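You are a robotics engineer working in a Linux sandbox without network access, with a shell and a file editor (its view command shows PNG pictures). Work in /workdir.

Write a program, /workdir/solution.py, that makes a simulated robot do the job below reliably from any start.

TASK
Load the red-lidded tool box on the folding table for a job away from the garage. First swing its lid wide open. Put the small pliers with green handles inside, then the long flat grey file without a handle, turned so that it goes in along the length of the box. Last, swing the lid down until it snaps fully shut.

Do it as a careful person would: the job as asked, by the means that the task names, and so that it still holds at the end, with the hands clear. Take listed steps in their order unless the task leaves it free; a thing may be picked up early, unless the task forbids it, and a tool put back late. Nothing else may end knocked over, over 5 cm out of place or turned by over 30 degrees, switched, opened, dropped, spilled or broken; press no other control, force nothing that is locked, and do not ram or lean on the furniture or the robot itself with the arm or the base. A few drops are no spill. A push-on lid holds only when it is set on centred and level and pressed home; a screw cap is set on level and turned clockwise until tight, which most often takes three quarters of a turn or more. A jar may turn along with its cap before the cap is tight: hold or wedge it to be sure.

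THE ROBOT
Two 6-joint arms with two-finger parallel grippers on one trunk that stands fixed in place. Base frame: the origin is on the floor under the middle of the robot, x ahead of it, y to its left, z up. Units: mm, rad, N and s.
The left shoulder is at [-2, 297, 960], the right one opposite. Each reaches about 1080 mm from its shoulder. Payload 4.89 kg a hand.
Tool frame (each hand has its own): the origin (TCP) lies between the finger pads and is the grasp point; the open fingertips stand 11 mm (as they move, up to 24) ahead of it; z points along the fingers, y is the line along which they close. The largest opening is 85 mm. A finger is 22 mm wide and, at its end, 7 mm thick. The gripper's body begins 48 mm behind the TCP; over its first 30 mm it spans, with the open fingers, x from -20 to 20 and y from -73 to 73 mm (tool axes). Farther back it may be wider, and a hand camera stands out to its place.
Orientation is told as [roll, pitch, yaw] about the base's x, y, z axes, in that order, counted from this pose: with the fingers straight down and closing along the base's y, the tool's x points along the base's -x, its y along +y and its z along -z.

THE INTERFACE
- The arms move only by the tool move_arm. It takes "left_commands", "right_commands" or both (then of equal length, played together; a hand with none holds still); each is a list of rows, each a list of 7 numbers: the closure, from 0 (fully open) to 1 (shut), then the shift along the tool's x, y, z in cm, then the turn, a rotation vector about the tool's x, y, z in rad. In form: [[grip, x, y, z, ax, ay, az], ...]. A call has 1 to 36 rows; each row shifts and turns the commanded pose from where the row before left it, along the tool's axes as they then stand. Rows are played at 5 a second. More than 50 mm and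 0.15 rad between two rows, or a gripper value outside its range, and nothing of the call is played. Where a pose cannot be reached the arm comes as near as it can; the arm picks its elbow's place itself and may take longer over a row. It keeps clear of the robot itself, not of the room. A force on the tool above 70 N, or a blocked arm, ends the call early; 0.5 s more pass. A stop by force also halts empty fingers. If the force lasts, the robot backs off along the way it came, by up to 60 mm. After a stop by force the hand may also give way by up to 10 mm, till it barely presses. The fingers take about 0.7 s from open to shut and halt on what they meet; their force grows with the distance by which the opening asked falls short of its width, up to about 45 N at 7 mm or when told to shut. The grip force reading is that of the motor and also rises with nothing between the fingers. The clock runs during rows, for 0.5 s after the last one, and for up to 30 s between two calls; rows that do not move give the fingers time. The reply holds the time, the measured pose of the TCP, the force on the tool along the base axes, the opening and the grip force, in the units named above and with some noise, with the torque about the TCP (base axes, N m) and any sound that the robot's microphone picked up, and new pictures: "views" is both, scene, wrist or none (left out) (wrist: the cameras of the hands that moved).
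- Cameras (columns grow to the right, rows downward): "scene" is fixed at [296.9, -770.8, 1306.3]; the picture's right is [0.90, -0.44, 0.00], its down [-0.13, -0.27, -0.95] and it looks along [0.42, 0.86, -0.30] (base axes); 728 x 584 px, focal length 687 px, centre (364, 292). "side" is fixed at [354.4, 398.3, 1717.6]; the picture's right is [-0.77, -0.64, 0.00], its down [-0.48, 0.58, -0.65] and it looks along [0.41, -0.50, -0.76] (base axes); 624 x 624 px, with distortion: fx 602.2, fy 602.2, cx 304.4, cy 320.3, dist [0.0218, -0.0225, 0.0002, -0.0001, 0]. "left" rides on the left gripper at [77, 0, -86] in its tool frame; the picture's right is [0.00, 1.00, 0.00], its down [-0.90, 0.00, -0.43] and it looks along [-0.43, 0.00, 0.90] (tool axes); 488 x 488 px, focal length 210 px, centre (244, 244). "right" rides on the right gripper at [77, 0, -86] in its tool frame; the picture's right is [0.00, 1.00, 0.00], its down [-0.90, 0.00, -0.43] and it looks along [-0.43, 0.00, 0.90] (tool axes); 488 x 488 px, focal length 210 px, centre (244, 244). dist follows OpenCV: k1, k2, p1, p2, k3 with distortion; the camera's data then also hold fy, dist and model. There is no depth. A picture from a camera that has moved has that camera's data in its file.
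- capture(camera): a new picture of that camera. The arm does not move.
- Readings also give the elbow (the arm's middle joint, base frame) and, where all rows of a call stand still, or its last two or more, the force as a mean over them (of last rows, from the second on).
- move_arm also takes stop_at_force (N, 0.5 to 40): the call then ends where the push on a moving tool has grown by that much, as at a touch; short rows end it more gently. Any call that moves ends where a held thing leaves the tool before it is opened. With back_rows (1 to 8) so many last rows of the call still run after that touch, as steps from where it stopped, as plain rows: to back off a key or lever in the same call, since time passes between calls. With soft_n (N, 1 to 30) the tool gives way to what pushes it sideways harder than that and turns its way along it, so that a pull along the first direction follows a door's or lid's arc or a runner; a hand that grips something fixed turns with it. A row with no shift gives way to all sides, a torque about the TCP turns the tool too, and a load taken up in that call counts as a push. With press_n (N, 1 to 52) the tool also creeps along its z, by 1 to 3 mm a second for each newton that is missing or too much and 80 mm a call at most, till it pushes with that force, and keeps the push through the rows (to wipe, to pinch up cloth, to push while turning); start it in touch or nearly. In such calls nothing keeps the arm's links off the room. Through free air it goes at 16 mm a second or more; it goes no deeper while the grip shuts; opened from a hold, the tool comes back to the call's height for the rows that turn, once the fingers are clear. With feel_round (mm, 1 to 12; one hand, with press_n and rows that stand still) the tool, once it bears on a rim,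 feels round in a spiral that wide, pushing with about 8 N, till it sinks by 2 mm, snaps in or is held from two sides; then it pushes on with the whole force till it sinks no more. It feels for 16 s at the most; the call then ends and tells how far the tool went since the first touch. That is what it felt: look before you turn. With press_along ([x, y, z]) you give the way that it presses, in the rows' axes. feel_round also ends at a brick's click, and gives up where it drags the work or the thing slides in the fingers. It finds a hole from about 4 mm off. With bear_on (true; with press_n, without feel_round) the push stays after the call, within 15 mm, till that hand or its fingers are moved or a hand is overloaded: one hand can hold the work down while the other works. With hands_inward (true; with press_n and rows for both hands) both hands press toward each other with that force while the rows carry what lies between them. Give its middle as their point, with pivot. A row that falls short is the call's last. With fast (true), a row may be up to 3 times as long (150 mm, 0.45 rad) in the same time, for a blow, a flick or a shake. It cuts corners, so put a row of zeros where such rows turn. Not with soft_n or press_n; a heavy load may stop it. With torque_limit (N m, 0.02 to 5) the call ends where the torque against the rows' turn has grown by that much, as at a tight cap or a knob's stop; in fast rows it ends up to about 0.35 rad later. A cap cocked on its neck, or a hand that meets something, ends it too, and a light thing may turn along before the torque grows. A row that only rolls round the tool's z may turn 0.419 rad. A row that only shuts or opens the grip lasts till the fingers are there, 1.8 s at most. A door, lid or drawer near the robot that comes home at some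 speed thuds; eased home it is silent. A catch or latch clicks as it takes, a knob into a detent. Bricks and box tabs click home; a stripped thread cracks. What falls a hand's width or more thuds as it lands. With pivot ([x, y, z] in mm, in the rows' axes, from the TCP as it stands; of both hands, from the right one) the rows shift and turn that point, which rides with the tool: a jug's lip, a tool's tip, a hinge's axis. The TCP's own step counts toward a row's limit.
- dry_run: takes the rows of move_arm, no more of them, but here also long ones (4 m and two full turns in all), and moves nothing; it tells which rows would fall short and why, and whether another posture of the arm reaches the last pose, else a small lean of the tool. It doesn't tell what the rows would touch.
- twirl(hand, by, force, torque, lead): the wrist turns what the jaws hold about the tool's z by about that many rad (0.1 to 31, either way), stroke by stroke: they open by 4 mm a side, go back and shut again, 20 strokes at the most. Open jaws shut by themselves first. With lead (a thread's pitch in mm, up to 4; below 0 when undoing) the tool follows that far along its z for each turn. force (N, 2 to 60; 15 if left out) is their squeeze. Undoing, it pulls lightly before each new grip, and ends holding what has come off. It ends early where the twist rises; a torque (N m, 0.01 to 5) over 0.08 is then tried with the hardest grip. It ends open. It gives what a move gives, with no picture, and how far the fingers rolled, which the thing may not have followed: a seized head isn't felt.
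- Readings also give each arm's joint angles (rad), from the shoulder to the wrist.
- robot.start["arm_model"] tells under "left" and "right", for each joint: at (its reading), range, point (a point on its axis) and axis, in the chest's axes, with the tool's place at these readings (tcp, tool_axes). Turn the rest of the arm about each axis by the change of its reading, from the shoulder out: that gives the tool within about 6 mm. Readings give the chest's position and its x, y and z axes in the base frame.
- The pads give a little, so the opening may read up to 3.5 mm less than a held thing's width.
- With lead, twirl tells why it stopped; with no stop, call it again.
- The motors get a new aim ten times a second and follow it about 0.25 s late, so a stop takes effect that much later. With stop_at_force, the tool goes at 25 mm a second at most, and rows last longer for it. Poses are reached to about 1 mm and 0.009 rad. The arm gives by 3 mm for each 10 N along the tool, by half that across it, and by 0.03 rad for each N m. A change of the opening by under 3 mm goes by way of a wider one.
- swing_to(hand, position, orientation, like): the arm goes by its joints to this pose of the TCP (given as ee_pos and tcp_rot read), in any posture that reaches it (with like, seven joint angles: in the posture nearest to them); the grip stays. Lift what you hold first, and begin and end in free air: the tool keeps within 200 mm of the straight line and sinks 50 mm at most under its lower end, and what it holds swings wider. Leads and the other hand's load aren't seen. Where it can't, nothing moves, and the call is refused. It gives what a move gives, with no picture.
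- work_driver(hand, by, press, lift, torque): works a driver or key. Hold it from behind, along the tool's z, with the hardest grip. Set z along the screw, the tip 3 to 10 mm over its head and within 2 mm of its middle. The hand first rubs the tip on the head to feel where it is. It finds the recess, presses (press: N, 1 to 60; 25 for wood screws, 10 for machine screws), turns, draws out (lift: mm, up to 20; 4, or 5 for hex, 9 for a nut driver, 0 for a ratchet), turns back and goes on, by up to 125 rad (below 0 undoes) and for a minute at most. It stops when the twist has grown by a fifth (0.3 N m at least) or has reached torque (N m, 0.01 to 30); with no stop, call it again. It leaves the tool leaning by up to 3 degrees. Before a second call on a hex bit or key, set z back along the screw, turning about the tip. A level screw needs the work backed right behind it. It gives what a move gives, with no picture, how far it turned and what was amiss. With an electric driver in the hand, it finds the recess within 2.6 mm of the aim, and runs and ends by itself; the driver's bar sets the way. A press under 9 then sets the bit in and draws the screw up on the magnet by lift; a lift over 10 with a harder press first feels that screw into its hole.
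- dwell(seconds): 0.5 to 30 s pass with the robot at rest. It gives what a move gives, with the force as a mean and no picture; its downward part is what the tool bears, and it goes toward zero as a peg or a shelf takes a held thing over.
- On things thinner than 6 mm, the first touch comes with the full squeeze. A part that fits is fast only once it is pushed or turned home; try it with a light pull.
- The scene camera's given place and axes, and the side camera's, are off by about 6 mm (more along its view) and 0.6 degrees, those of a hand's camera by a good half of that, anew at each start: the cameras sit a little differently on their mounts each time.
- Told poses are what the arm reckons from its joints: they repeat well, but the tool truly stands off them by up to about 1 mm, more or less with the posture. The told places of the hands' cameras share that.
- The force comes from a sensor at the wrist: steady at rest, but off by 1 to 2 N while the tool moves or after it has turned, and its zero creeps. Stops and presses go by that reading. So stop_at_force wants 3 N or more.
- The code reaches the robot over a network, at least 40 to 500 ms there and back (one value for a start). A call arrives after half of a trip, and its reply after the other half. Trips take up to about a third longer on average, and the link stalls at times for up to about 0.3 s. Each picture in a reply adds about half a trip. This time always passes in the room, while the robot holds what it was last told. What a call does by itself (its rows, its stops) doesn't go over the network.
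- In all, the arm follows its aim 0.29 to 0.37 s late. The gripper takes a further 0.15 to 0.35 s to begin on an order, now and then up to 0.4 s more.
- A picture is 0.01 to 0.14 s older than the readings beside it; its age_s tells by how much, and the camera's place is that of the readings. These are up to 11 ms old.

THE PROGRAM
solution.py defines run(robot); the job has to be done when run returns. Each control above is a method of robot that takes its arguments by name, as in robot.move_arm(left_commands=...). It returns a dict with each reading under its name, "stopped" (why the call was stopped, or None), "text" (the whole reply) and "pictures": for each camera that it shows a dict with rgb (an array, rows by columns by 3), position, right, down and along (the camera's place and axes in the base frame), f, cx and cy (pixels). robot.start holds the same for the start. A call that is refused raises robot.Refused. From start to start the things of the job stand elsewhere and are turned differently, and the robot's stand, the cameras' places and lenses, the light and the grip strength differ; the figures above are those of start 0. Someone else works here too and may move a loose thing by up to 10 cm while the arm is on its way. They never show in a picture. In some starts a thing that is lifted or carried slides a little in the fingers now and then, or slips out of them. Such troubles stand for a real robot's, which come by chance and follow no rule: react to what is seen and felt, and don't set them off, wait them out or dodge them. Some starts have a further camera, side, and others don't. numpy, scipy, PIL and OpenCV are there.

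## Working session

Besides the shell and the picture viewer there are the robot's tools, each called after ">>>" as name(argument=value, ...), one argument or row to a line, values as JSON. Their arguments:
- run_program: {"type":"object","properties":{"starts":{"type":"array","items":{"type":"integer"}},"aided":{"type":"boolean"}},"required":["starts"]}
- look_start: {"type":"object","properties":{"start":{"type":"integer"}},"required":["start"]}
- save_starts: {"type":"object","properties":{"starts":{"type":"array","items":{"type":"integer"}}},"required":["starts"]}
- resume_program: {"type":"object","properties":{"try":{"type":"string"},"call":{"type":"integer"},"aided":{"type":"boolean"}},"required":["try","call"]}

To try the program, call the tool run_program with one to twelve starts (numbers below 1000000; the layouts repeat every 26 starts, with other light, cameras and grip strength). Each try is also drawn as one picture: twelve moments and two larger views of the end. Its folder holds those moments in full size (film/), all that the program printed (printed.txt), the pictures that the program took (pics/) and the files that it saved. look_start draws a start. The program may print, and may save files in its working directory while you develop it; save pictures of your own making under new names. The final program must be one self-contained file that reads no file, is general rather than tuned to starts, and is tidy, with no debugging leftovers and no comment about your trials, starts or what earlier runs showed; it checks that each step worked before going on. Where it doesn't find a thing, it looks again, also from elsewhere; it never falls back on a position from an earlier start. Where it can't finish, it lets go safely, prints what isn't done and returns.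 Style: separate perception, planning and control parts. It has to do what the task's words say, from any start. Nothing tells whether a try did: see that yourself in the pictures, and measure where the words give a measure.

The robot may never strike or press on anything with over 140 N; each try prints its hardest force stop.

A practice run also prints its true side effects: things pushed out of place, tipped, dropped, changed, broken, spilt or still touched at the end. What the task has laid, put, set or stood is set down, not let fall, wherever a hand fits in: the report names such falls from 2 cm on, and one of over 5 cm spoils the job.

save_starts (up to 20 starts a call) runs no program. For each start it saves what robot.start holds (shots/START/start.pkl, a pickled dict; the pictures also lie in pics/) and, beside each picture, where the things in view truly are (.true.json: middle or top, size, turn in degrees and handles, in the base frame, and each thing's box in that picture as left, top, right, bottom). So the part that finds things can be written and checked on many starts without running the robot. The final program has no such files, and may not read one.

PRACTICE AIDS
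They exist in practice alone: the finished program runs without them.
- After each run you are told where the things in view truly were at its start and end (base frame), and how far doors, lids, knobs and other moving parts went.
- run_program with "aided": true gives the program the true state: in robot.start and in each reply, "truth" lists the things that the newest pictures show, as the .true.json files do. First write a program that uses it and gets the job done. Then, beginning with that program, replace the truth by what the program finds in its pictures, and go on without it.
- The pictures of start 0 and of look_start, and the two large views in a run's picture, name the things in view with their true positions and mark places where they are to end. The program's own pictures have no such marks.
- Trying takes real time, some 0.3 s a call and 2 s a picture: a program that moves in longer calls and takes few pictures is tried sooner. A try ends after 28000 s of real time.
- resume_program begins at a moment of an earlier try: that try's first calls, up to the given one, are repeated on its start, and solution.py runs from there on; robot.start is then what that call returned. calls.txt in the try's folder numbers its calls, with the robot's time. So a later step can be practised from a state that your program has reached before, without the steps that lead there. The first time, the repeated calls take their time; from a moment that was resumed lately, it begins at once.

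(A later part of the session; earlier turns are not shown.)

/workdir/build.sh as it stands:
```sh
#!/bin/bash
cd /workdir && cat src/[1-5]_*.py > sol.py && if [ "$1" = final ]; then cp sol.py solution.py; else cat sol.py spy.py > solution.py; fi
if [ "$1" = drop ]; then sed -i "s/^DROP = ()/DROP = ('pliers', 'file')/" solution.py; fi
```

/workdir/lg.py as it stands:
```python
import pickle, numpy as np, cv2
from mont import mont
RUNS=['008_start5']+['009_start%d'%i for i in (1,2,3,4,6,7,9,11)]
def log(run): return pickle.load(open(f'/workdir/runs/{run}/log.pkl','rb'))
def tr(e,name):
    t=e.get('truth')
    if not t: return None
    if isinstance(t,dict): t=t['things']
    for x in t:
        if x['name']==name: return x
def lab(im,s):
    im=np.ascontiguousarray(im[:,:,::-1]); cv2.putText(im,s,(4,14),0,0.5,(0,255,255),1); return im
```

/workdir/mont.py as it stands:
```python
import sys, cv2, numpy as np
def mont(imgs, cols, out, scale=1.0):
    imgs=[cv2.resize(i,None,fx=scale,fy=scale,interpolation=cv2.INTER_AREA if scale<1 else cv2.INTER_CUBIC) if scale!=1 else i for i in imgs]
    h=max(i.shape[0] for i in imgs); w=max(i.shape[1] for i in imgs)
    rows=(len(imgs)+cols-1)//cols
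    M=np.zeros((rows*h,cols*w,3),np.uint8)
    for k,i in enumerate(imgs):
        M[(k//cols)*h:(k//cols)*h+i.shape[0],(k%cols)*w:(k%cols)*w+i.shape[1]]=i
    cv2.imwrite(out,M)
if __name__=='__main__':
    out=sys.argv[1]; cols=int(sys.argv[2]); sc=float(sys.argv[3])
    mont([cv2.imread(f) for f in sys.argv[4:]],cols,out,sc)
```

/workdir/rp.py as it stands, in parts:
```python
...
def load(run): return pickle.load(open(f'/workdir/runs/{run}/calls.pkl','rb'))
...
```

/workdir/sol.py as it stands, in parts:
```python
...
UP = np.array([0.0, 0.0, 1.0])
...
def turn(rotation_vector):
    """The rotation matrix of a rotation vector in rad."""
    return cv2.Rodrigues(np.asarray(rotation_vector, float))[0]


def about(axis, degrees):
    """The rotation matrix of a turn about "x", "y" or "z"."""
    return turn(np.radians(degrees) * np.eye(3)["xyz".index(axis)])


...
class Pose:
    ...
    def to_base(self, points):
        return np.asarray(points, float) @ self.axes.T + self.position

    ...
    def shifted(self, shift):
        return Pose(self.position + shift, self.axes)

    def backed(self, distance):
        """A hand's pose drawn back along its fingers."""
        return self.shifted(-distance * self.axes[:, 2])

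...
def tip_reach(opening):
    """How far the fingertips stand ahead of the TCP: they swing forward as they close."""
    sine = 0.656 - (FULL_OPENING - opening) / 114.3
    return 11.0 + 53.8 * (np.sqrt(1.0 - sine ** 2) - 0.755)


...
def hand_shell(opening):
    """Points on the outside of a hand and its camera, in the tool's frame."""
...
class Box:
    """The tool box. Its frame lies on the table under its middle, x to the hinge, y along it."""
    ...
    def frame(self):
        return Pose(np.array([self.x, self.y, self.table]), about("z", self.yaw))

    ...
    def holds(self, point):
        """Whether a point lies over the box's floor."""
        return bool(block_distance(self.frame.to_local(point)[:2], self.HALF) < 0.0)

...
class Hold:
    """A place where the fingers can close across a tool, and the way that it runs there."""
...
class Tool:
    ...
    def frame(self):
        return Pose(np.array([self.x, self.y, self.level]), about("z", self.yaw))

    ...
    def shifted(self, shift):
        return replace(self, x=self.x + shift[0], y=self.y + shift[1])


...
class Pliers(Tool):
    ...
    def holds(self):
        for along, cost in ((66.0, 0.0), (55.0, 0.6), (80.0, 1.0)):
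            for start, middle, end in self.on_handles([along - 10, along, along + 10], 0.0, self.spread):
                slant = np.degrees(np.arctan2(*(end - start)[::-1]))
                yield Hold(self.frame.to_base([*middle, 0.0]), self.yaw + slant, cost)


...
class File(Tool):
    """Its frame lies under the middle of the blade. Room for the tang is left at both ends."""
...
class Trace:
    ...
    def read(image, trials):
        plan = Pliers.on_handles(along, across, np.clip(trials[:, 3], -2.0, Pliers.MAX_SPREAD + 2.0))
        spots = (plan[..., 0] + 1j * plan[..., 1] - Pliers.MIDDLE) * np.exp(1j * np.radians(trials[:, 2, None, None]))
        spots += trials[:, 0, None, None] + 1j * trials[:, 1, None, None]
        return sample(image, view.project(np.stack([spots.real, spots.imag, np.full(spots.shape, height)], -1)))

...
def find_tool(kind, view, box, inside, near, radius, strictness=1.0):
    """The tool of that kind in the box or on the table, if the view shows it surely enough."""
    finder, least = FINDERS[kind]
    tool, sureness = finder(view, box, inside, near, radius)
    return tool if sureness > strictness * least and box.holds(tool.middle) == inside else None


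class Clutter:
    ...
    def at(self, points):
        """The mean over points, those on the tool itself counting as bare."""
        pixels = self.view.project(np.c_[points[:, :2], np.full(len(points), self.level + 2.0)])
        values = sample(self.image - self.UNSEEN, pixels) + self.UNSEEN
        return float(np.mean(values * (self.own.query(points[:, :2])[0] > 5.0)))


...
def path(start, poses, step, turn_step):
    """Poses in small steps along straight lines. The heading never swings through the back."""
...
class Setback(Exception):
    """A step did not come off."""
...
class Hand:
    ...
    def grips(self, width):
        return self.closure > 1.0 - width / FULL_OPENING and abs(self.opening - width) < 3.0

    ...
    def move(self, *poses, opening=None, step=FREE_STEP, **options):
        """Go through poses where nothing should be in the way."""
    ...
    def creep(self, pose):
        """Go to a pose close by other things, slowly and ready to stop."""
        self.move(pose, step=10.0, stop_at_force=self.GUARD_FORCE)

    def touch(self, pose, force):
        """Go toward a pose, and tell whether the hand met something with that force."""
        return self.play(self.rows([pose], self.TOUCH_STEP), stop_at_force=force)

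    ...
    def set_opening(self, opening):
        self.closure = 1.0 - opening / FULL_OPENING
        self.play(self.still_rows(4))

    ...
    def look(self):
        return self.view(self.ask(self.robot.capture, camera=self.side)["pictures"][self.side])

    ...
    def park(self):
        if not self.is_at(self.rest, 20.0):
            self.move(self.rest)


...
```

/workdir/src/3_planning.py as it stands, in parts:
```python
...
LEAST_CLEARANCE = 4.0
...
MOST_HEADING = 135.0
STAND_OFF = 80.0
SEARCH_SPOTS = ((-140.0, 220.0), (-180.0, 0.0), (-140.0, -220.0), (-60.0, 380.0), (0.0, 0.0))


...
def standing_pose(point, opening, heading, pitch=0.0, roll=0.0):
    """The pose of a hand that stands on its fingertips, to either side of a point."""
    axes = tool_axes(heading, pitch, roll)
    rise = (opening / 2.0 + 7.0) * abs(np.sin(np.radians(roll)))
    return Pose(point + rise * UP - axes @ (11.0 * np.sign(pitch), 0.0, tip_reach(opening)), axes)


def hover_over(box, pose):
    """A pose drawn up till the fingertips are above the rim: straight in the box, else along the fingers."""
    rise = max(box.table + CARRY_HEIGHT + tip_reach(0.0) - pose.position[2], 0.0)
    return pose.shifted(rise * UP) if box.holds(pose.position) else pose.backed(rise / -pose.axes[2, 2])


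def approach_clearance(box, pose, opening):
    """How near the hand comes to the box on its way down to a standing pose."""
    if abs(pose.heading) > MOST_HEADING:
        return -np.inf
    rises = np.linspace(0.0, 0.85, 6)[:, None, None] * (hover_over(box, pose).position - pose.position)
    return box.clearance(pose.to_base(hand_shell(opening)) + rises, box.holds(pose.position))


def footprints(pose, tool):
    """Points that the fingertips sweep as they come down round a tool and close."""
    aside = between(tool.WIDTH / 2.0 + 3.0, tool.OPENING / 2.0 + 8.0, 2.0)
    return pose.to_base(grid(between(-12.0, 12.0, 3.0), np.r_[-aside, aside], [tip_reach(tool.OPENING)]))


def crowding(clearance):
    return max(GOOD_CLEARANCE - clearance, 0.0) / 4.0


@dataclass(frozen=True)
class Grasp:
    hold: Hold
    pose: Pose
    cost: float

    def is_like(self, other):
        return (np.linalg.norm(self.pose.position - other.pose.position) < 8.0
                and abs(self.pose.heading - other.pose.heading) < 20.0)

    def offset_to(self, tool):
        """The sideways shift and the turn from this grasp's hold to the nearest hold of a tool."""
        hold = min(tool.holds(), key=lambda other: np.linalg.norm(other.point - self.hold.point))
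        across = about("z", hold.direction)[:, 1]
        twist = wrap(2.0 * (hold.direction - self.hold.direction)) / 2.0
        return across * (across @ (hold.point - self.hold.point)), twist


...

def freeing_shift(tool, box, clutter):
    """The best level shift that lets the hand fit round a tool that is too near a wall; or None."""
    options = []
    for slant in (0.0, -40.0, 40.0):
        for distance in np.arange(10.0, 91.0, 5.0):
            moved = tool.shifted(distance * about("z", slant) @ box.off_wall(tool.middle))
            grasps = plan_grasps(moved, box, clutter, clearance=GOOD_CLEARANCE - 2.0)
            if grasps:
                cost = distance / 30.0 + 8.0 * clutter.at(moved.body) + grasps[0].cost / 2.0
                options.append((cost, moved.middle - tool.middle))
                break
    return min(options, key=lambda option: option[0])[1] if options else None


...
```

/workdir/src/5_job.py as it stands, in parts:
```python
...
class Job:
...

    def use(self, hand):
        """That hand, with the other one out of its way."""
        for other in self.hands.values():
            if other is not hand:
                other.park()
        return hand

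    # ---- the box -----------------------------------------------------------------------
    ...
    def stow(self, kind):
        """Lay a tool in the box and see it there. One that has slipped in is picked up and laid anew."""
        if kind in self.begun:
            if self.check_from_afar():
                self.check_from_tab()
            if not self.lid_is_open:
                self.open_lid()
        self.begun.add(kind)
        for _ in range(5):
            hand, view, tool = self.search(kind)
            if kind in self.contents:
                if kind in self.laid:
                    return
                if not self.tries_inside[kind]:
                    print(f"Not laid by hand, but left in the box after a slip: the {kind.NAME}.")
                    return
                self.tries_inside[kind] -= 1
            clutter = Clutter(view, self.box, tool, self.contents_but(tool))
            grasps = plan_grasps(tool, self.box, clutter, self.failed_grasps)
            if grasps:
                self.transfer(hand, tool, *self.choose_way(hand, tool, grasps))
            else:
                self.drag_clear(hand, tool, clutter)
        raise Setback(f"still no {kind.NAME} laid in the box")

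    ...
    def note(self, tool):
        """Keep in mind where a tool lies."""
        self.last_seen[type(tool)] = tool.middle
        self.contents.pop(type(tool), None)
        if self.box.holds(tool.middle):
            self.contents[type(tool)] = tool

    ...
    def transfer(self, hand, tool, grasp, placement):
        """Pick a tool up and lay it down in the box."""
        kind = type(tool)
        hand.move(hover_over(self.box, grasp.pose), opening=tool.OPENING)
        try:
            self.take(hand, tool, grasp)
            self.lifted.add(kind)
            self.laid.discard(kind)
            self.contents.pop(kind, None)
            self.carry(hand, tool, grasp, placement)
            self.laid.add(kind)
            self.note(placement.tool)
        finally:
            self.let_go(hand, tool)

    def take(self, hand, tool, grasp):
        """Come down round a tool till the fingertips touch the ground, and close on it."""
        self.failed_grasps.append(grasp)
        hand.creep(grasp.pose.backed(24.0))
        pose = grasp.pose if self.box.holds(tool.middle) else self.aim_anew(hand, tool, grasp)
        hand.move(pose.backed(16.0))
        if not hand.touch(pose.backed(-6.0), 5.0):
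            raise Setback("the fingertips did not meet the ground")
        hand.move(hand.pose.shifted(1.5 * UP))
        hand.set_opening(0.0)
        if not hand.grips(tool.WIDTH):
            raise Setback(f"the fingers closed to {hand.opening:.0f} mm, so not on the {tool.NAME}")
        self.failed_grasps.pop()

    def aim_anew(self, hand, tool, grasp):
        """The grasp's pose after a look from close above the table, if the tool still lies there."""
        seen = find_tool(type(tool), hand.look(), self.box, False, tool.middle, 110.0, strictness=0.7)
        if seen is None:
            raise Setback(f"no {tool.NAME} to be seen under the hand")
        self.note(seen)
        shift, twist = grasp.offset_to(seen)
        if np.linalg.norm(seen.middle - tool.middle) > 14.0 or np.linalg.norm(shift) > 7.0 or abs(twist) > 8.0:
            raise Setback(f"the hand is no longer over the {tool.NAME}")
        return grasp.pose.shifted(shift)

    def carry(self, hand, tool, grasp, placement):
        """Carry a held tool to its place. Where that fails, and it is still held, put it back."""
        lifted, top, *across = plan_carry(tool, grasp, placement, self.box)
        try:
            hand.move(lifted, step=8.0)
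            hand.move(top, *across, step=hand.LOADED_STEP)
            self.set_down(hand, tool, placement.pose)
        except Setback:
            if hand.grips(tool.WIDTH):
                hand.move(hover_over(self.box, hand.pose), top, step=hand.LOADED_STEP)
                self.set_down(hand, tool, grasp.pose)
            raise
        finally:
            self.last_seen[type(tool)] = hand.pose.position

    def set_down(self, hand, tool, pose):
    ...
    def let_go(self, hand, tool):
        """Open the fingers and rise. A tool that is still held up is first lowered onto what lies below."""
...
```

```bash
cd /workdir && for s in 82 81 66 74; do echo == $s; grep -E "take|carry|let_go/set" runs/021_start$s/log.txt | grep -v capture | sed 's/stow.transfer.//' | cut -c1-190; done
```

```text
== 82
39 take/creep t=60.6 l n=16 p=[703.1, 183.3, 788.1] F=[0.5, 0.1, 0.6] o=22.4  
41 take t=62.0 l n=2 p=[702.8, 182.0, 782.5] F=[0.6, 0.2, 0.3] o=22.4  
42 take/touch t=64.3 l n=8 p=[704.8, 178.5, 765.9] F=[0.4, -0.6, -0.2] o=22.4 stopped in row 8 (left hand): the force on the tool changed by as much as was asked; the c 
43 take t=65.4 l n=2 p=[704.9, 178.5, 766.9] F=[0.1, 0.2, -0.6] o=22.4  
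44 take/set_opening t=67.5 l n=4 p=[704.8, 178.5, 767.0] F=[-0.1, 0.1, -0.7] o=12.5  
45 carry t=69.0 l n=4 p=[702.9, 182.9, 786.2] F=[-0.1, 0.1, -2.2] o=12.5  
46 carry t=73.9 l n=21 p=[848.2, -48.3, 925.5] F=[-0.2, 1.0, -0.3] o=12.2  
47 carry/set_down t=80.1 l n=14 p=[850.1, -48.2, 790.6] F=[0.2, -0.1, -1.0] o=12.2  
48 carry/set_down/touch t=82.4 l n=9 p=[850.2, -48.4, 773.3] F=[0.1, 0.0, 0.9] o=12.2 stopped in row 9 (left hand): the force on the tool changed by as much as was asked; the c 
49 let_go/set_opening t=84.3 l n=4 p=[850.2, -48.4, 773.4] F=[-0.7, 0.3, -0.5] o=21.1  
61 take/creep t=111.3 r n=15 p=[641.8, 104.4, 787.3] F=[0.5, 0.2, 0.1] o=38.1  
63 take t=113.7 r n=2 p=[642.5, 104.7, 778.8] F=[-0.1, 0.0, 0.1] o=38.1  
64 take/touch t=116.0 r n=8 p=[642.7, 104.6, 763.0] F=[0.6, 0.2, 0.6] o=38.1 stopped in row 8 (right hand): the force on the tool changed by as much as was asked; the  
65 take t=117.1 r n=2 p=[642.6, 104.7, 764.1] F=[0.4, 0.0, -0.6] o=38.1  
66 take/set_opening t=119.2 r n=4 p=[642.5, 104.7, 764.3] F=[-0.4, -0.1, 0.2] o=24.3  
67 carry t=120.7 r n=4 p=[640.5, 104.2, 783.3] F=[0.4, 0.0, -2.0] o=24.3  
68 carry t=125.2 r n=19 p=[809.4, -103.4, 924.4] F=[0.6, 0.6, -2.0] o=24.3  
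69 carry/set_down t=131.4 r n=14 p=[809.8, -103.0, 788.1] F=[-0.3, -0.5, -1.0] o=24.3  
70 carry/set_down/touch t=133.9 r n=9 p=[809.1, -103.5, 769.1] F=[0.8, -0.2, 0.0] o=24.3 stopped in row 9 (right hand): the force on the tool changed by as much as was asked; the  
71 let_go/set_opening t=135.8 r n=4 p=[809.1, -103.5, 769.1] F=[0.4, 0.0, -0.2] o=33.3  
== 81
24 take/creep t=60.3 l n=15 p=[652.4, 236.1, 788.3] F=[0.1, 0.4, -0.4] o=22.1  
26 take t=62.1 l n=2 p=[651.1, 236.1, 780.1] F=[0.6, 0.2, 0.2] o=22.1  
27 take/touch t=64.4 l n=8 p=[652.2, 236.2, 764.2] F=[0.0, -0.5, 0.7] o=22.1 stopped in row 8 (left hand): the force on the tool changed by as much as was asked; the c 
28 take t=65.8 l n=2 p=[652.0, 236.2, 765.5] F=[0.1, -0.5, -0.4] o=22.1  
29 take/set_opening t=67.8 l n=4 p=[651.9, 236.2, 765.4] F=[-0.4, -0.7, -0.3] o=12.4  
30 carry t=69.6 l n=4 p=[652.1, 235.4, 783.6] F=[-0.3, -0.5, -1.8] o=12.4  
31 carry t=74.2 l n=19 p=[790.8, 17.4, 923.4] F=[-0.7, -1.0, -1.5] o=12.4  
32 carry/set_down t=80.4 l n=14 p=[791.2, 18.4, 789.7] F=[0.2, -0.2, -1.1] o=12.4  
33 carry/set_down/touch t=83.0 l n=10 p=[790.7, 17.7, 770.4] F=[0.6, 0.4, 0.4] o=12.4 stopped in row 10 (left hand): the force on the tool changed by as much as was asked; the  
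34 let_go/set_opening t=84.9 l n=4 p=[790.7, 17.7, 770.4] F=[-0.2, 0.2, -0.1] o=21.6  
46 take/creep t=114.4 r n=15 p=[587.2, -14.2, 785.4] F=[-0.1, 0.2, -0.3] o=38.4  
48 take t=117.1 r n=2 p=[586.4, -14.2, 778.8] F=[0.4, 0.0, 0.3] o=38.4  
49 take/touch t=119.6 r n=8 p=[586.6, -14.0, 762.6] F=[-0.6, -0.1, 0.8] o=38.4 stopped in row 8 (right hand): the force on the tool changed by as much as was asked; the  
50 take t=120.8 r n=2 p=[586.5, -14.1, 763.8] F=[-0.3, 0.6, -0.3] o=38.4  
51 take/set_opening t=122.9 r n=4 p=[586.4, -14.1, 764.1] F=[-0.5, -0.2, -0.3] o=24.4  
52 carry t=124.6 r n=4 p=[586.1, -14.2, 782.9] F=[-0.6, 0.1, -2.4] o=24.4  
53 carry t=126.8 r n=15 p=[586.9, -14.4, 917.4] F=[-0.4, -0.2, -0.3] o=0.0 stopped in row 8 (right hand): the held thing left the tool; the commanded pose is now the 
54 let_go/set_opening t=128.8 r n=4 p=[587.0, -14.5, 916.7] F=[-0.2, 0.2, -0.5] o=34.0  
64 take/creep t=153.3 r n=15 p=[588.1, -14.3, 786.2] F=[0.8, -0.2, 0.5] o=38.0  
66 take t=156.4 r n=2 p=[589.8, -14.3, 778.2] F=[-0.7, 0.2, 0.0] o=38.0  
67 take/touch t=158.8 r n=8 p=[590.0, -14.4, 762.8] F=[1.0, -0.1, 0.6] o=38.0 stopped in row 8 (right hand): the force on the tool changed by as much as was asked; the  
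68 take t=160.1 r n=2 p=[589.9, -14.2, 763.8] F=[1.2, 0.3, -0.2] o=38.0  
69 take/set_opening t=162.3 r n=4 p=[589.7, -14.2, 764.1] F=[1.0, -0.2, -0.6] o=24.4  
70 carry t=164.0 r n=4 p=[587.4, -15.3, 782.6] F=[0.5, -0.6, -3.3] o=24.4  
71 carry t=167.9 r n=15 p=[758.1, -72.1, 923.9] F=[0.7, -1.0, -2.0] o=24.4  
72 carry/set_down t=174.2 r n=14 p=[758.0, -71.9, 786.6] F=[-0.3, 0.0, -1.0] o=24.4  
73 carry/set_down/touch t=176.8 r n=9 p=[758.9, -71.9, 768.7] F=[0.3, 0.6, -0.7] o=24.4 stopped in row 9 (right hand): the force on the tool changed by as much as was asked; the  
74 let_go/set_opening t=179.2 r n=4 p=[758.8, -71.8, 768.7] F=[0.1, 0.4, 0.1] o=33.1  
== 66
23 take/creep t=53.7 r n=15 p=[650.4, 134.3, 788.2] F=[-0.3, -0.2, -0.5] o=22.4  
25 take t=55.2 r n=2 p=[651.1, 133.6, 779.9] F=[0.3, -0.5, 0.1] o=22.4  
26 take/touch t=57.6 r n=8 p=[650.6, 133.9, 764.1] F=[0.1, 0.3, -0.1] o=22.4 stopped in row 8 (right hand): the force on the tool changed by as much as was asked; the  
27 take t=58.7 r n=2 p=[650.5, 134.0, 765.4] F=[0.0, 0.3, -0.7] o=22.4  
28 take/set_opening t=60.7 r n=4 p=[650.5, 134.0, 765.5] F=[-0.3, -0.1, -0.7] o=12.4  
29 carry t=62.2 r n=4 p=[650.9, 134.5, 784.5] F=[0.1, 0.3, -1.9] o=12.4  
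30 carry t=66.8 r n=19 p=[791.7, -78.9, 923.2] F=[0.5, 0.8, -0.7] o=12.4  
31 carry/set_down t=72.9 r n=14 p=[792.3, -78.9, 789.5] F=[-0.1, 0.1, -1.8] o=12.4  
32 carry/set_down/touch t=75.2 r n=9 p=[792.2, -78.2, 771.8] F=[0.4, -0.1, -1.3] o=12.4 stopped in row 8 (right hand): the force on the tool changed by as much as was asked; the  
33 let_go/set_opening t=77.1 r n=4 p=[792.1, -78.1, 772.2] F=[0.1, 0.2, 0.1] o=20.8  
44 take/creep t=99.4 r n=15 p=[585.6, 120.1, 786.6] F=[-0.1, 0.8, 0.8] o=38.0  
46 take t=102.3 r n=2 p=[585.4, 119.9, 778.6] F=[0.5, 0.5, -0.2] o=38.0  
47 take/touch t=104.6 r n=8 p=[586.1, 121.2, 763.1] F=[-0.4, -0.1, 1.4] o=38.4 stopped in row 8 (right hand): the force on the tool changed by as much as was asked; the  
48 take t=105.8 r n=2 p=[586.3, 121.3, 764.2] F=[-0.3, -0.2, 0.1] o=38.4  
49 take/set_opening t=107.8 r n=4 p=[586.2, 121.3, 764.5] F=[-0.5, -0.6, 0.1] o=24.4  
50 carry t=109.3 r n=4 p=[585.1, 119.8, 782.3] F=[-0.3, 0.2, -1.8] o=24.4  
51 carry t=112.8 r n=21 p=[665.3, -8.9, 926.9] F=[-0.4, 1.0, 0.2] o=0.0 stopped in row 15 (right hand): the held thing left the tool; the commanded pose is now th 
52 let_go/set_opening t=114.8 r n=4 p=[666.2, -9.4, 926.0] F=[0.2, -0.1, 0.4] o=34.0  
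71 take/creep t=165.6 r n=15 p=[583.9, -5.4, 787.2] F=[0.4, -0.2, -0.1] o=38.4  
73 take t=168.4 r n=2 p=[585.2, -6.4, 778.5] F=[0.7, 0.3, -0.3] o=38.4  
74 take/touch t=170.7 r n=8 p=[585.2, -6.3, 763.2] F=[-0.7, -0.6, 0.6] o=38.4 stopped in row 8 (right hand): the force on the tool changed by as much as was asked; the  
75 take t=171.8 r n=2 p=[585.3, -6.1, 763.9] F=[-0.4, -0.4, -0.4] o=38.4  
76 take/set_opening t=173.8 r n=4 p=[585.1, -6.1, 764.2] F=[-1.0, -0.1, -0.1] o=24.4  
77 carry t=175.3 r n=4 p=[582.5, -6.1, 783.3] F=[-0.5, 0.1, -1.9] o=24.4  
78 carry t=179.4 r n=17 p=[755.3, -153.5, 924.7] F=[-0.6, 0.1, -2.2] o=24.4  
79 carry/set_down t=185.7 r n=14 p=[755.5, -152.4, 787.4] F=[0.3, 0.0, -1.6] o=24.4  
80 carry/set_down/touch t=188.1 r n=9 p=[756.8, -153.2, 768.8] F=[-0.5, 0.3, 0.7] o=24.4 stopped in row 9 (right hand): the force on the tool changed by as much as was asked; the  
81 let_go/set_opening t=190.1 r n=4 p=[756.7, -153.1, 768.8] F=[0.0, -0.1, -0.4] o=33.2  
== 74
24 take/creep t=58.9 l n=15 p=[650.9, 182.1, 787.5] F=[0.0, -0.1, -0.8] o=22.0  
26 take t=60.4 l n=2 p=[652.2, 183.6, 780.2] F=[-1.0, -0.9, 0.0] o=22.0  
27 take/touch t=62.6 l n=8 p=[652.2, 183.6, 764.1] F=[0.4, 0.3, 0.8] o=22.0 stopped in row 8 (left hand): the force on the tool changed by as much as was asked; the c 
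28 take t=63.8 l n=2 p=[652.3, 183.5, 765.2] F=[0.3, 0.4, -1.0] o=22.0  
29 take/set_opening t=65.7 l n=4 p=[652.3, 183.5, 765.2] F=[0.3, 0.1, -0.9] o=12.5  
30 carry t=67.3 l n=4 p=[650.3, 182.7, 784.5] F=[0.3, 0.2, -2.0] o=12.5  
31 carry t=71.8 l n=19 p=[794.7, -28.2, 923.2] F=[-0.2, 0.3, -0.2] o=12.5  
32 carry/set_down t=77.9 l n=14 p=[795.0, -28.1, 789.4] F=[-0.2, -0.8, -1.6] o=12.5  
33 carry/set_down/touch t=80.5 l n=9 p=[795.2, -28.2, 769.7] F=[0.3, 0.4, 0.5] o=12.5 stopped in row 9 (left hand): the force on the tool changed by as much as was asked; the c 
34 let_go/set_opening t=82.4 l n=4 p=[795.2, -28.2, 769.7] F=[0.7, 0.8, 0.0] o=22.0  
46 take/creep t=110.1 r n=15 p=[587.8, 37.8, 786.6] F=[-0.1, 0.0, -0.6] o=37.7  
48 take t=113.6 r n=2 p=[589.0, 37.1, 778.4] F=[0.2, 0.2, -0.7] o=37.7  
49 take/touch t=115.9 r n=8 p=[588.4, 37.8, 761.7] F=[-0.4, 0.4, 1.2] o=37.7 stopped in row 8 (right hand): the force on the tool changed by as much as was asked; the  
50 take t=117.1 r n=2 p=[587.5, 36.9, 762.7] F=[-0.8, 0.9, 1.2] o=37.7  
51 take/set_opening t=119.2 r n=4 p=[587.5, 36.9, 763.0] F=[0.2, 0.6, 1.3] o=24.4  
52 carry t=120.8 r n=4 p=[588.1, 37.6, 782.9] F=[-0.2, 0.1, -1.9] o=24.4  
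53 carry t=125.0 r n=17 p=[762.7, -103.4, 924.2] F=[-0.6, -0.3, -2.1] o=24.4  
54 carry/set_down t=127.2 r n=14 p=[762.6, -103.1, 893.1] F=[0.3, -0.1, 0.3] o=0.0 stopped in row 5 (right hand): the held thing left the tool; the commanded pose is now the ['heard: thud']
55 let_go/set_opening t=129.4 r n=4 p=[762.5, -103.2, 892.8] F=[0.0, 0.5, -0.1] o=34.0  
65 take/creep t=150.5 r n=15 p=[771.4, -103.2, 791.3] F=[1.2, -0.6, 0.7] o=37.9  
66 take t=151.6 r n=2 p=[771.7, -103.5, 783.5] F=[1.3, -0.4, 0.7] o=37.9  
67 take/touch t=153.9 r n=8 p=[771.8, -103.6, 769.0] F=[-0.3, 0.1, 0.0] o=37.9 stopped in row 8 (right hand): the force on the tool changed by as much as was asked; the  
68 take t=155.0 r n=2 p=[771.3, -103.7, 770.1] F=[-0.9, 0.2, 0.4] o=37.9  
69 take/set_opening t=157.4 r n=4 p=[771.6, -103.6, 771.4] F=[-0.7, 0.2, 2.4] o=0.0  
70 let_go/set_opening t=159.5 r n=4 p=[771.6, -103.6, 770.9] F=[-1.0, 0.1, 1.2] o=34.0  
80 take/creep t=181.2 r n=15 p=[783.6, -100.4, 792.5] F=[-0.9, -0.2, 0.2] o=38.4  
81 take t=182.4 r n=2 p=[783.7, -100.5, 783.6] F=[-0.1, -0.2, 0.8] o=38.4  
82 take/touch t=184.3 r n=8 p=[783.1, -100.7, 774.9] F=[-0.8, -0.6, 1.2] o=37.9 stopped in row 6 (right hand): the force on the tool changed by as much as was asked; the  
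83 take t=185.4 r n=2 p=[783.4, -100.8, 776.3] F=[-0.2, -0.1, -0.5] o=38.4  
84 take/set_opening t=187.6 r n=4 p=[783.4, -100.8, 776.4] F=[0.4, -0.2, -1.3] o=0.0  
85 let_go/set_opening t=189.7 r n=4 p=[783.4, -100.8, 776.7] F=[0.4, -0.3, -0.3] o=34.0  
95 take/creep t=212.9 r n=15 p=[784.3, -129.6, 791.1] F=[-0.6, -0.2, 0.0] o=38.4  
96 take t=214.1 r n=2 p=[784.5, -129.7, 784.0] F=[-0.6, -0.2, -0.6] o=38.4  
97 take/touch t=216.6 r n=8 p=[785.0, -128.5, 765.9] F=[0.2, -0.9, 1.5] o=38.4 stopped in row 8 (right hand): the force on the tool changed by as much as was asked; the  
98 take t=217.7 r n=2 p=[784.8, -128.4, 767.1] F=[0.0, -0.7, 0.6] o=38.4  
99 take/set_opening t=219.7 r n=4 p=[784.7, -128.5, 767.3] F=[-0.7, -1.2, 0.7] o=24.8  
100 carry t=221.2 r n=4 p=[784.7, -129.1, 787.4] F=[-0.1, -0.7, -1.4] o=24.8  
101 carry t=223.8 r n=9 p=[762.8, -132.8, 923.5] F=[0.3, -0.6, -1.7] o=24.8  
102 carry/set_down t=230.0 r n=14 p=[761.7, -132.1, 787.7] F=[-0.4, -0.1, -1.1] o=24.8  
103 carry/set_down/touch t=232.3 r n=9 p=[762.5, -133.4, 771.6] F=[-0.1, -0.1, 0.9] o=0.0 stopped in row 9 (right hand): the force on the tool changed by as much as was asked; the  
104 let_go/set_opening t=234.5 r n=4 p=[762.5, -133.4, 771.7] F=[0.4, 0.2, -0.3] o=34.0  
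```

```bash
cd /workdir && cat > t39.py <<'E'
from rp import *
import glob, os
for d in sorted(sum((glob.glob('runs/'+p) for p in sys.argv[1:]),[])):
    run=os.path.basename(d)
    if not os.path.exists(d+'/calls.pkl'): continue
    s,c=load(run); who=[l.split()[1] for l in open(d+'/log.txt') if l[0].isdigit()]
    out=[]; z0=None
    for i,(w,(n,kw,r)) in enumerate(zip(who,c)):
        if isinstance(r,str) or n!='move_arm': continue
        side=next(k[:-9] for k in kw if k.endswith('_commands'))
        o=r[side+'_opening']; z=r[side+'_ee_pos'][2]
        if w.endswith('take/set_opening') and o>5:
            z0=z; o0=o; out.append(f"{'P' if o<18 else 'F'}"); inside=z>766.8 and o>18 or z>769
        elif z0 and 'carry' in w and o<5 and not w.endswith('touch'): out[-1]+=f' OUT@{z-z0:.0f}'; z0=None
        elif z0 and w.endswith('set_down/touch'): out[-1]+=f' {z-z0-(0 if inside else 5):+.1f} (o{o-o0:+.1f})'; z0=None
    if out: print(run,' | '.join(out))
E
python t39.py '010*' '011*' '014*' '019*' '021*'
```

```text
010_start26 P +0.0 (o+0.0) | F -0.3 (o+0.0)
010_start31 P +2.9 (o+0.0) | F -0.6 (o+0.0)
011_start27 P +5.0 (o+0.0) | F -0.2 (o+0.0)
011_start28 P +2.1 (o+0.0) | F +0.0 (o+0.0)
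011_start31 P -0.4 (o+0.0) | F OUT@161
011_start33 P +4.8 (o+0.0) | F -0.2 (o+0.0)
011_start37 P -0.1 (o+0.0) | F -0.6 (o+0.0)
014_start52 P +8.2 (o+0.0) | F OUT@162 | F OUT@19 | F OUT@144 | F +1.4 (o+0.0)
014_start53 P -0.2 (o+0.0) | F -0.1 (o+0.0)
014_start54 P +2.4 (o+0.0) | F OUT@18 | F +1.5 (o+0.0)
014_start55 P +0.2 (o+0.0) | F -0.1 (o+0.0)
014_start56 P +0.0 (o+0.0) | F -0.2 (o+0.0)
014_start57 P OUT@151 | P OUT@158 | P -0.3 (o+0.0) | F OUT@148 | F +3.7 (o-24.8)
014_start58 P +0.0 (o+0.0) | F OUT@160 | F +10.9 (o-24.4) | F +0.6 (o+0.0)
014_start59 P -0.2 (o+0.0) | F -0.3 (o+0.0)
014_start60 P +5.2 (o+0.0) | F -0.7 (o+0.0)
014_start61 P +4.9 (o+0.0) | F -0.2 (o+0.0)
014_start62 P +0.0 (o+0.0) | F -0.5 (o+0.0)
014_start63 P +0.0 (o+0.0) | F -0.4 (o+0.0)
019_start64 P +4.8 (o+0.0) | F -0.5 (o+0.0)
019_start65 P +0.2 (o+0.0) | F -0.2 (o+0.0)
019_start67 P +4.6 (o+0.0)
019_start72 P +0.0 (o+0.0) | F -0.4 (o+0.0)
021_start66 P +1.3 (o+0.0) | F OUT@162 | F -0.4 (o+0.0)
021_start74 P -0.5 (o+0.0) | F OUT@130 | F +4.3 (o-24.8)
021_start81 P +0.0 (o+0.0) | F OUT@153 | F -0.4 (o+0.0)
021_start82 P +1.3 (o-0.3) | F -0.2 (o+0.0)
```

```bash
cd /workdir && cat runs/020_start82/pics/158_right.json; python - <<'E'
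import cv2
from mont import mont
mont([cv2.imread(f'runs/020_start82/pics/{k}_right.png') for k in (155,158,162,165,169,178)],3,'v/a.png')
E
```

```text
{"position": [617.2, 9.1, 1091.3], "right": [0.012, 0.9999, -0.0014], "down": [0.903, -0.0102, 0.4294], "along": [0.4294, -0.0064, -0.9031], "f": 209.8, "cx": 244.0, "cy": 244.0, "age_s": 0.123}
```

View /workdir/v/a.png

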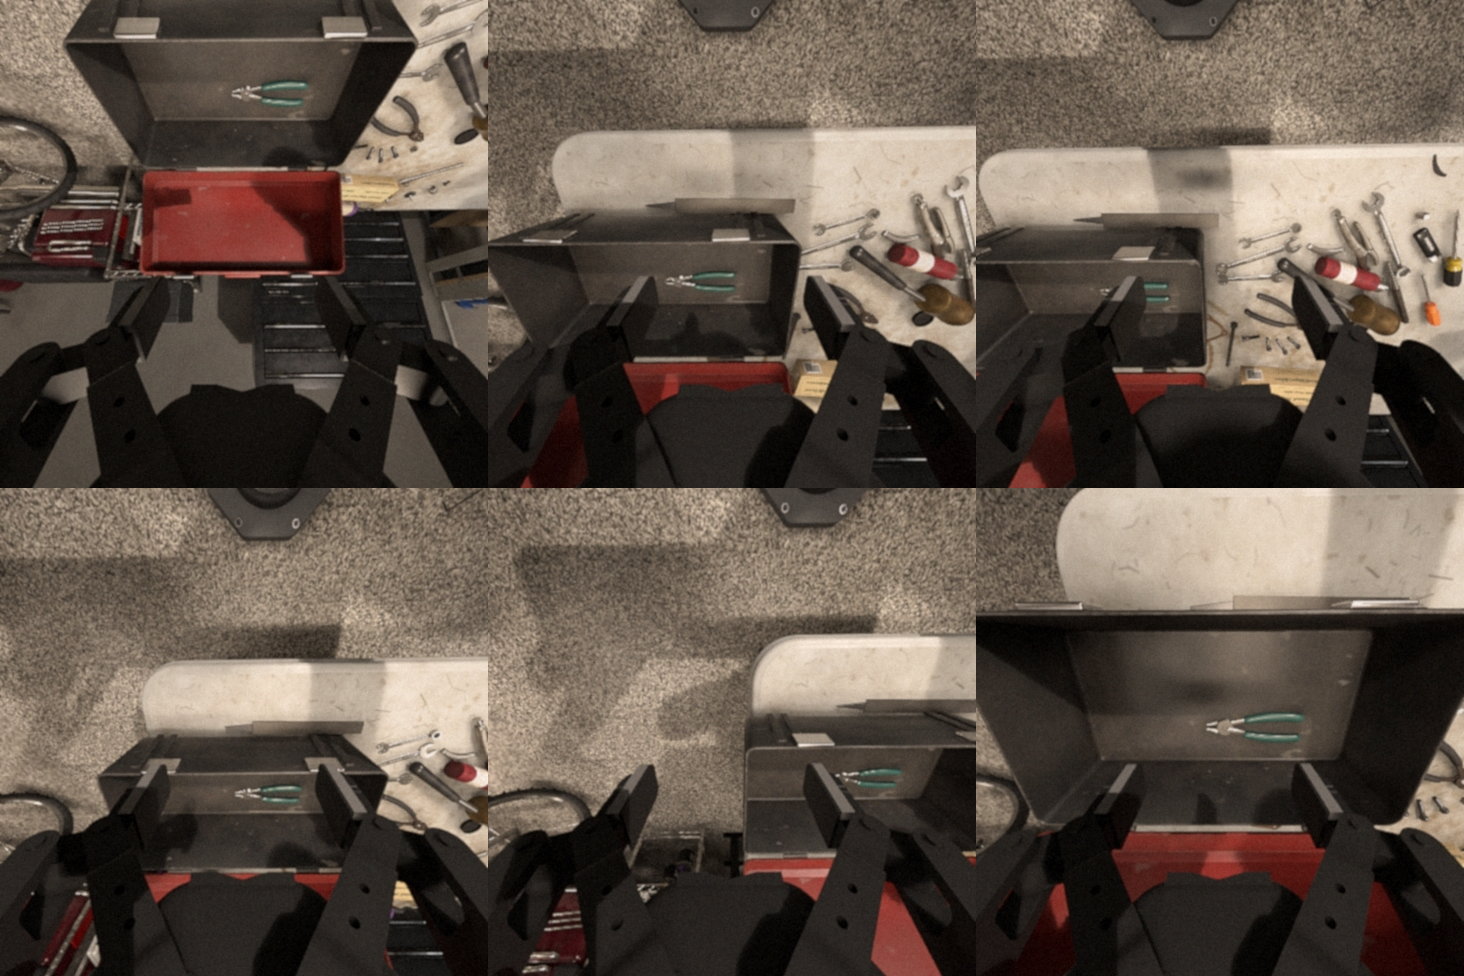

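```bash
cd /workdir && cp -r src src_v20 && python - <<'E'
p='src/3_planning.py'; s=open(p).read()
s=s.replace('''STAND_OFF = 80.0
''','''STAND_OFF = 80.0
FILE_TILT = 5.5  # With one end raised by this angle, the file's middle lies 12 mm over the table.
''')
s=s.replace('''class Grasp:
    hold: Hold
    pose: Pose
    cost: float
''','''class Grasp:
    """A hand's pose at a hold. The other hand may help, with a grasp by which it first tilts the tool."""
    hold: Hold
    pose: Pose
    cost: float
    help: "Grasp" = None
''')
s=s.replace('''def freeing_shift(''','''def plan_deep_grasps(file, box, clutter, toward_helper):
    """The ways to get the thin file deep between the fingers, while the other hand holds up its near end."""
    heading = file.yaw if file.frame.axes[:2, 0] @ toward_helper > 0.0 else file.yaw + 180.0
    ahead, grasps = about("z", heading)[:, 0], []
    middle = Hold(file.frame.position, file.yaw, 0.0)
    pose = standing_pose(middle.point - 11.0 * ahead, file.OPENING, heading, FILE_TILT)
    for along, pitch in itertools.product((88.0, 76.0), (25.0, 35.0)):
        end = Hold(middle.point + along * ahead, file.yaw, (88.0 - along) / 12.0 + pitch / 20.0)
        pinch = standing_pose(end.point, file.OPENING, heading + 180.0, pitch)
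        room = min(approach_clearance(box, either, file.OPENING) for either in (pose, pinch))
        if room >= LEAST_CLEARANCE:
            cost = end.cost + crowding(room) + 8.0 * clutter.at(footprints(pinch, file))
            grasps.append(Grasp(middle, pose, cost, Grasp(end, pinch, cost)))
    return sorted(grasps, key=lambda grasp: grasp.cost)


def tilting_pose(pinch):
    """The pose of a hand that has raised the end of the file, about its far end on the table."""
    ahead = about("z", pinch.heading)
    pivot = pinch.to_base([0.0, 0.0, tip_reach(File.WIDTH)]) + File.BLADE * ahead[:, 0]
    tilt = turn(np.radians(FILE_TILT) * ahead[:, 1])
    return Pose(pivot + tilt @ (pinch.position - pivot), tilt @ pinch.axes)


def freeing_shift(''')
open(p,'w').write(s)

p='src/5_job.py'; s=open(p).read()
s=s.replace('''    def use(self, hand):
        """That hand, with the other one out of its way."""
        for other in self.hands.values():
            if other is not hand:
                other.park()
        return hand
''','''    def other(self, hand):
        return self.hands["left" if hand.side == "right" else "right"]

    def use(self, hand):
        """That hand, with the other one out of its way."""
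        self.other(hand).park()
        return hand
''')
s=s.replace('''            if grasps:
                self.transfer(''','''            if grasps and kind is File and kind not in self.contents:
                grasps = plan_deep_grasps(tool, self.box, clutter, self.other(hand).shoulder - hand.shoulder) + grasps
            if grasps:
                self.transfer(''')
s=s.replace('''            self.take(hand, tool, grasp)
            self.lifted''','''            if grasp.help:
                self.take_with_help(hand, tool, grasp)
            else:
                self.take(hand, tool, grasp)
            self.lifted''')
old=s[s.index("    def take(self"):s.index("    def carry(self")]
new='''    def take(self, hand, tool, grasp):
        """Come down to a tool, look at it once more and close on it. Gives the tool as it was last seen."""
        self.failed_grasps.append(grasp)
        hand.creep(grasp.pose.backed(24.0))
        if not self.box.holds(tool.middle):
            tool = self.look_closely(hand, tool, grasp)
        self.close_round(hand, tool, grasp)
        self.failed_grasps.pop()
        return tool

    def take_with_help(self, hand, tool, grasp):
        """Have the other hand raise the end of a tool, and close on its middle."""
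        helper = self.other(hand)
        helper.move(hover_over(self.box, grasp.help.pose), opening=tool.OPENING)
        try:
            tool = self.take(helper, tool, grasp.help)
            helper.move(tilting_pose(helper.pose), step=8.0)
            hand.creep(grasp.pose.backed(40.0))
            self.close_round(hand, tool, grasp)
        finally:
            self.let_go(helper, tool)
            helper.park()

    def look_closely(self, hand, tool, grasp):
        """A tool as it is seen from close above the table, if it still lies under the hand."""
        seen = find_tool(type(tool), hand.look(), self.box, False, tool.middle, 110.0, strictness=0.7)
        if seen is None:
            raise Setback(f"no {tool.NAME} to be seen under the hand")
        self.note(seen)
        shift, twist = grasp.offset_to(seen)
        if np.linalg.norm(seen.middle - tool.middle) > 14.0 or np.linalg.norm(shift) > 7.0 or abs(twist) > 8.0:
            raise Setback(f"the hand is no longer over the {tool.NAME}")
        return seen

    def close_round(self, hand, tool, grasp):
        """Come down round a tool till the fingertips touch the ground, and close on it."""
        pose = grasp.pose.shifted(grasp.offset_to(tool)[0])
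        hand.move(pose.backed(30.0 if grasp.help else 16.0))
        if not hand.touch(pose.backed(-6.0), 5.0):
            raise Setback("the fingertips did not meet the ground")
        hand.move(hand.pose.shifted(1.5 * UP))
        hand.set_opening(0.0)
        if not hand.grips(tool.WIDTH):
            raise Setback(f"the fingers closed to {hand.opening:.0f} mm, so not on the {tool.NAME}")

'''
s=s.replace(old,new)
open(p,'w').write(s)
E
./build.sh && python - <<'E'
from rp import *
box=Box(775,-103,740,0,105); f=File(590,40,740,92)
class C: at=lambda s,p:0
g=plan_deep_grasps(f,box,C(),np.array([0,594.]))[0]
print(g.pose.position,g.pose.heading,g.help.pose.position,g.help.pose.heading,g.help.pose.axes[:,2]*100)
t=tilting_pose(g.help.pose); print(t.position,t.axes[:,2]*100)
print(cKDTree(g.pose.to_base(hand_shell(38.))).query(t.to_base(hand_shell(38.)))[0].min())
E
```

```text
Traceback (most recent call last):
  File "<stdin>", line 4, in <module>
IndexError: list index out of range
```

>>> run_program(
  starts=[81,74],
  aided=true,
)

```text
start 81: the program ran to its end; ended at 207 s after 82 calls; force stops 0; side effects: none; picture: runs/022_start81/film.png
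truly, at the start (base frame, mm): tool box lid middle [773.0, -52.0, 907.0], turned to -0.0 degrees (shut 0.0, open 105.0); small pliers middle [672.0, 213.0, 746.0], turned 113.0 degrees; tool box middle [775.0, -52.0, 802.0], turned -90.0 degrees; flat file middle [592.0, -38.0, 742.0], turned -81.0 degrees
truly, at the end (base frame, mm): tool box lid middle [774.0, -56.0, 907.0], turned to -0.0 degrees (shut 0.0, open 105.0); small pliers middle [803.0, -11.0, 751.0], turned 91.0 degrees; tool box middle [776.0, -56.0, 802.0], turned -90.0 degrees; flat file middle [756.0, -68.0, 747.0], turned -90.0 degrees
truly, parts that move: tool box lid turns from 0 (shut) to 105 (open) degrees: -0 at the start, -0 to 105 on the way, -0 at the end; small pliers handle turns from 0 (shut) to -28 (open) degrees: 0 at the start, -1.5 to 0 on the way, -1.5 at the end; circlip pliers handle turns from 0 (shut) to -28 (open) degrees: -0 at the start, -0 to -0 on the way, -0 at the end; grinding disc turns from 0 (shut) to 360 (open) degrees: -0 at the start, -0 to -0 on the way, -0 at the end; locking pliers lever turns from 0 (shut) to -25 (open) degrees: -0 at the start, -0 to -0 on the way, -0 at the end
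The box is loaded and shut.

start 74: the program ran to its end; ended at 291 s after 124 calls; force stops 0; side effects: none; picture: runs/022_start74/film.png
truly, at the start (base frame, mm): tool box lid middle [773.0, -103.0, 907.0], turned to -0.0 degrees (shut 0.0, open 105.0); small pliers middle [672.0, 163.0, 746.0], turned 113.0 degrees; tool box middle [775.0, -103.0, 802.0], turned -90.0 degrees; flat file middle [582.0, 14.0, 742.0], turned -101.0 degrees
truly, at the end (base frame, mm): tool box lid middle [777.0, -103.0, 907.0], turned to -0.0 degrees (shut 0.0, open 105.0); small pliers middle [813.0, -55.0, 751.0], turned 98.0 degrees; tool box middle [779.0, -103.0, 802.0], turned -90.0 degrees; flat file middle [766.0, -128.0, 747.0], turned -89.0 degrees
truly, parts that move: tool box lid turns from 0 (shut) to 105 (open) degrees: -0 at the start, -0 to 105 on the way, -0 at the end; small pliers handle turns from 0 (shut) to -28 (open) degrees: 0 at the start, -14.1 to 0 on the way, -13.4 at the end; circlip pliers handle turns from 0 (shut) to -28 (open) degrees: -0 at the start, -0 to -0 on the way, -0 at the end; grinding disc turns from 0 (shut) to 360 (open) degrees: -0 at the start, -0 to -0 on the way, -0 at the end; locking pliers lever turns from 0 (shut) to -25 (open) degrees: -0 at the start, -0 to -0 on the way, -0 at the end
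Trying to lay the pliers in the box: the hand is no longer over the pliers.
Trying to lay the file in the box: what the right hand held has left its fingers.
The box is loaded and shut.
```

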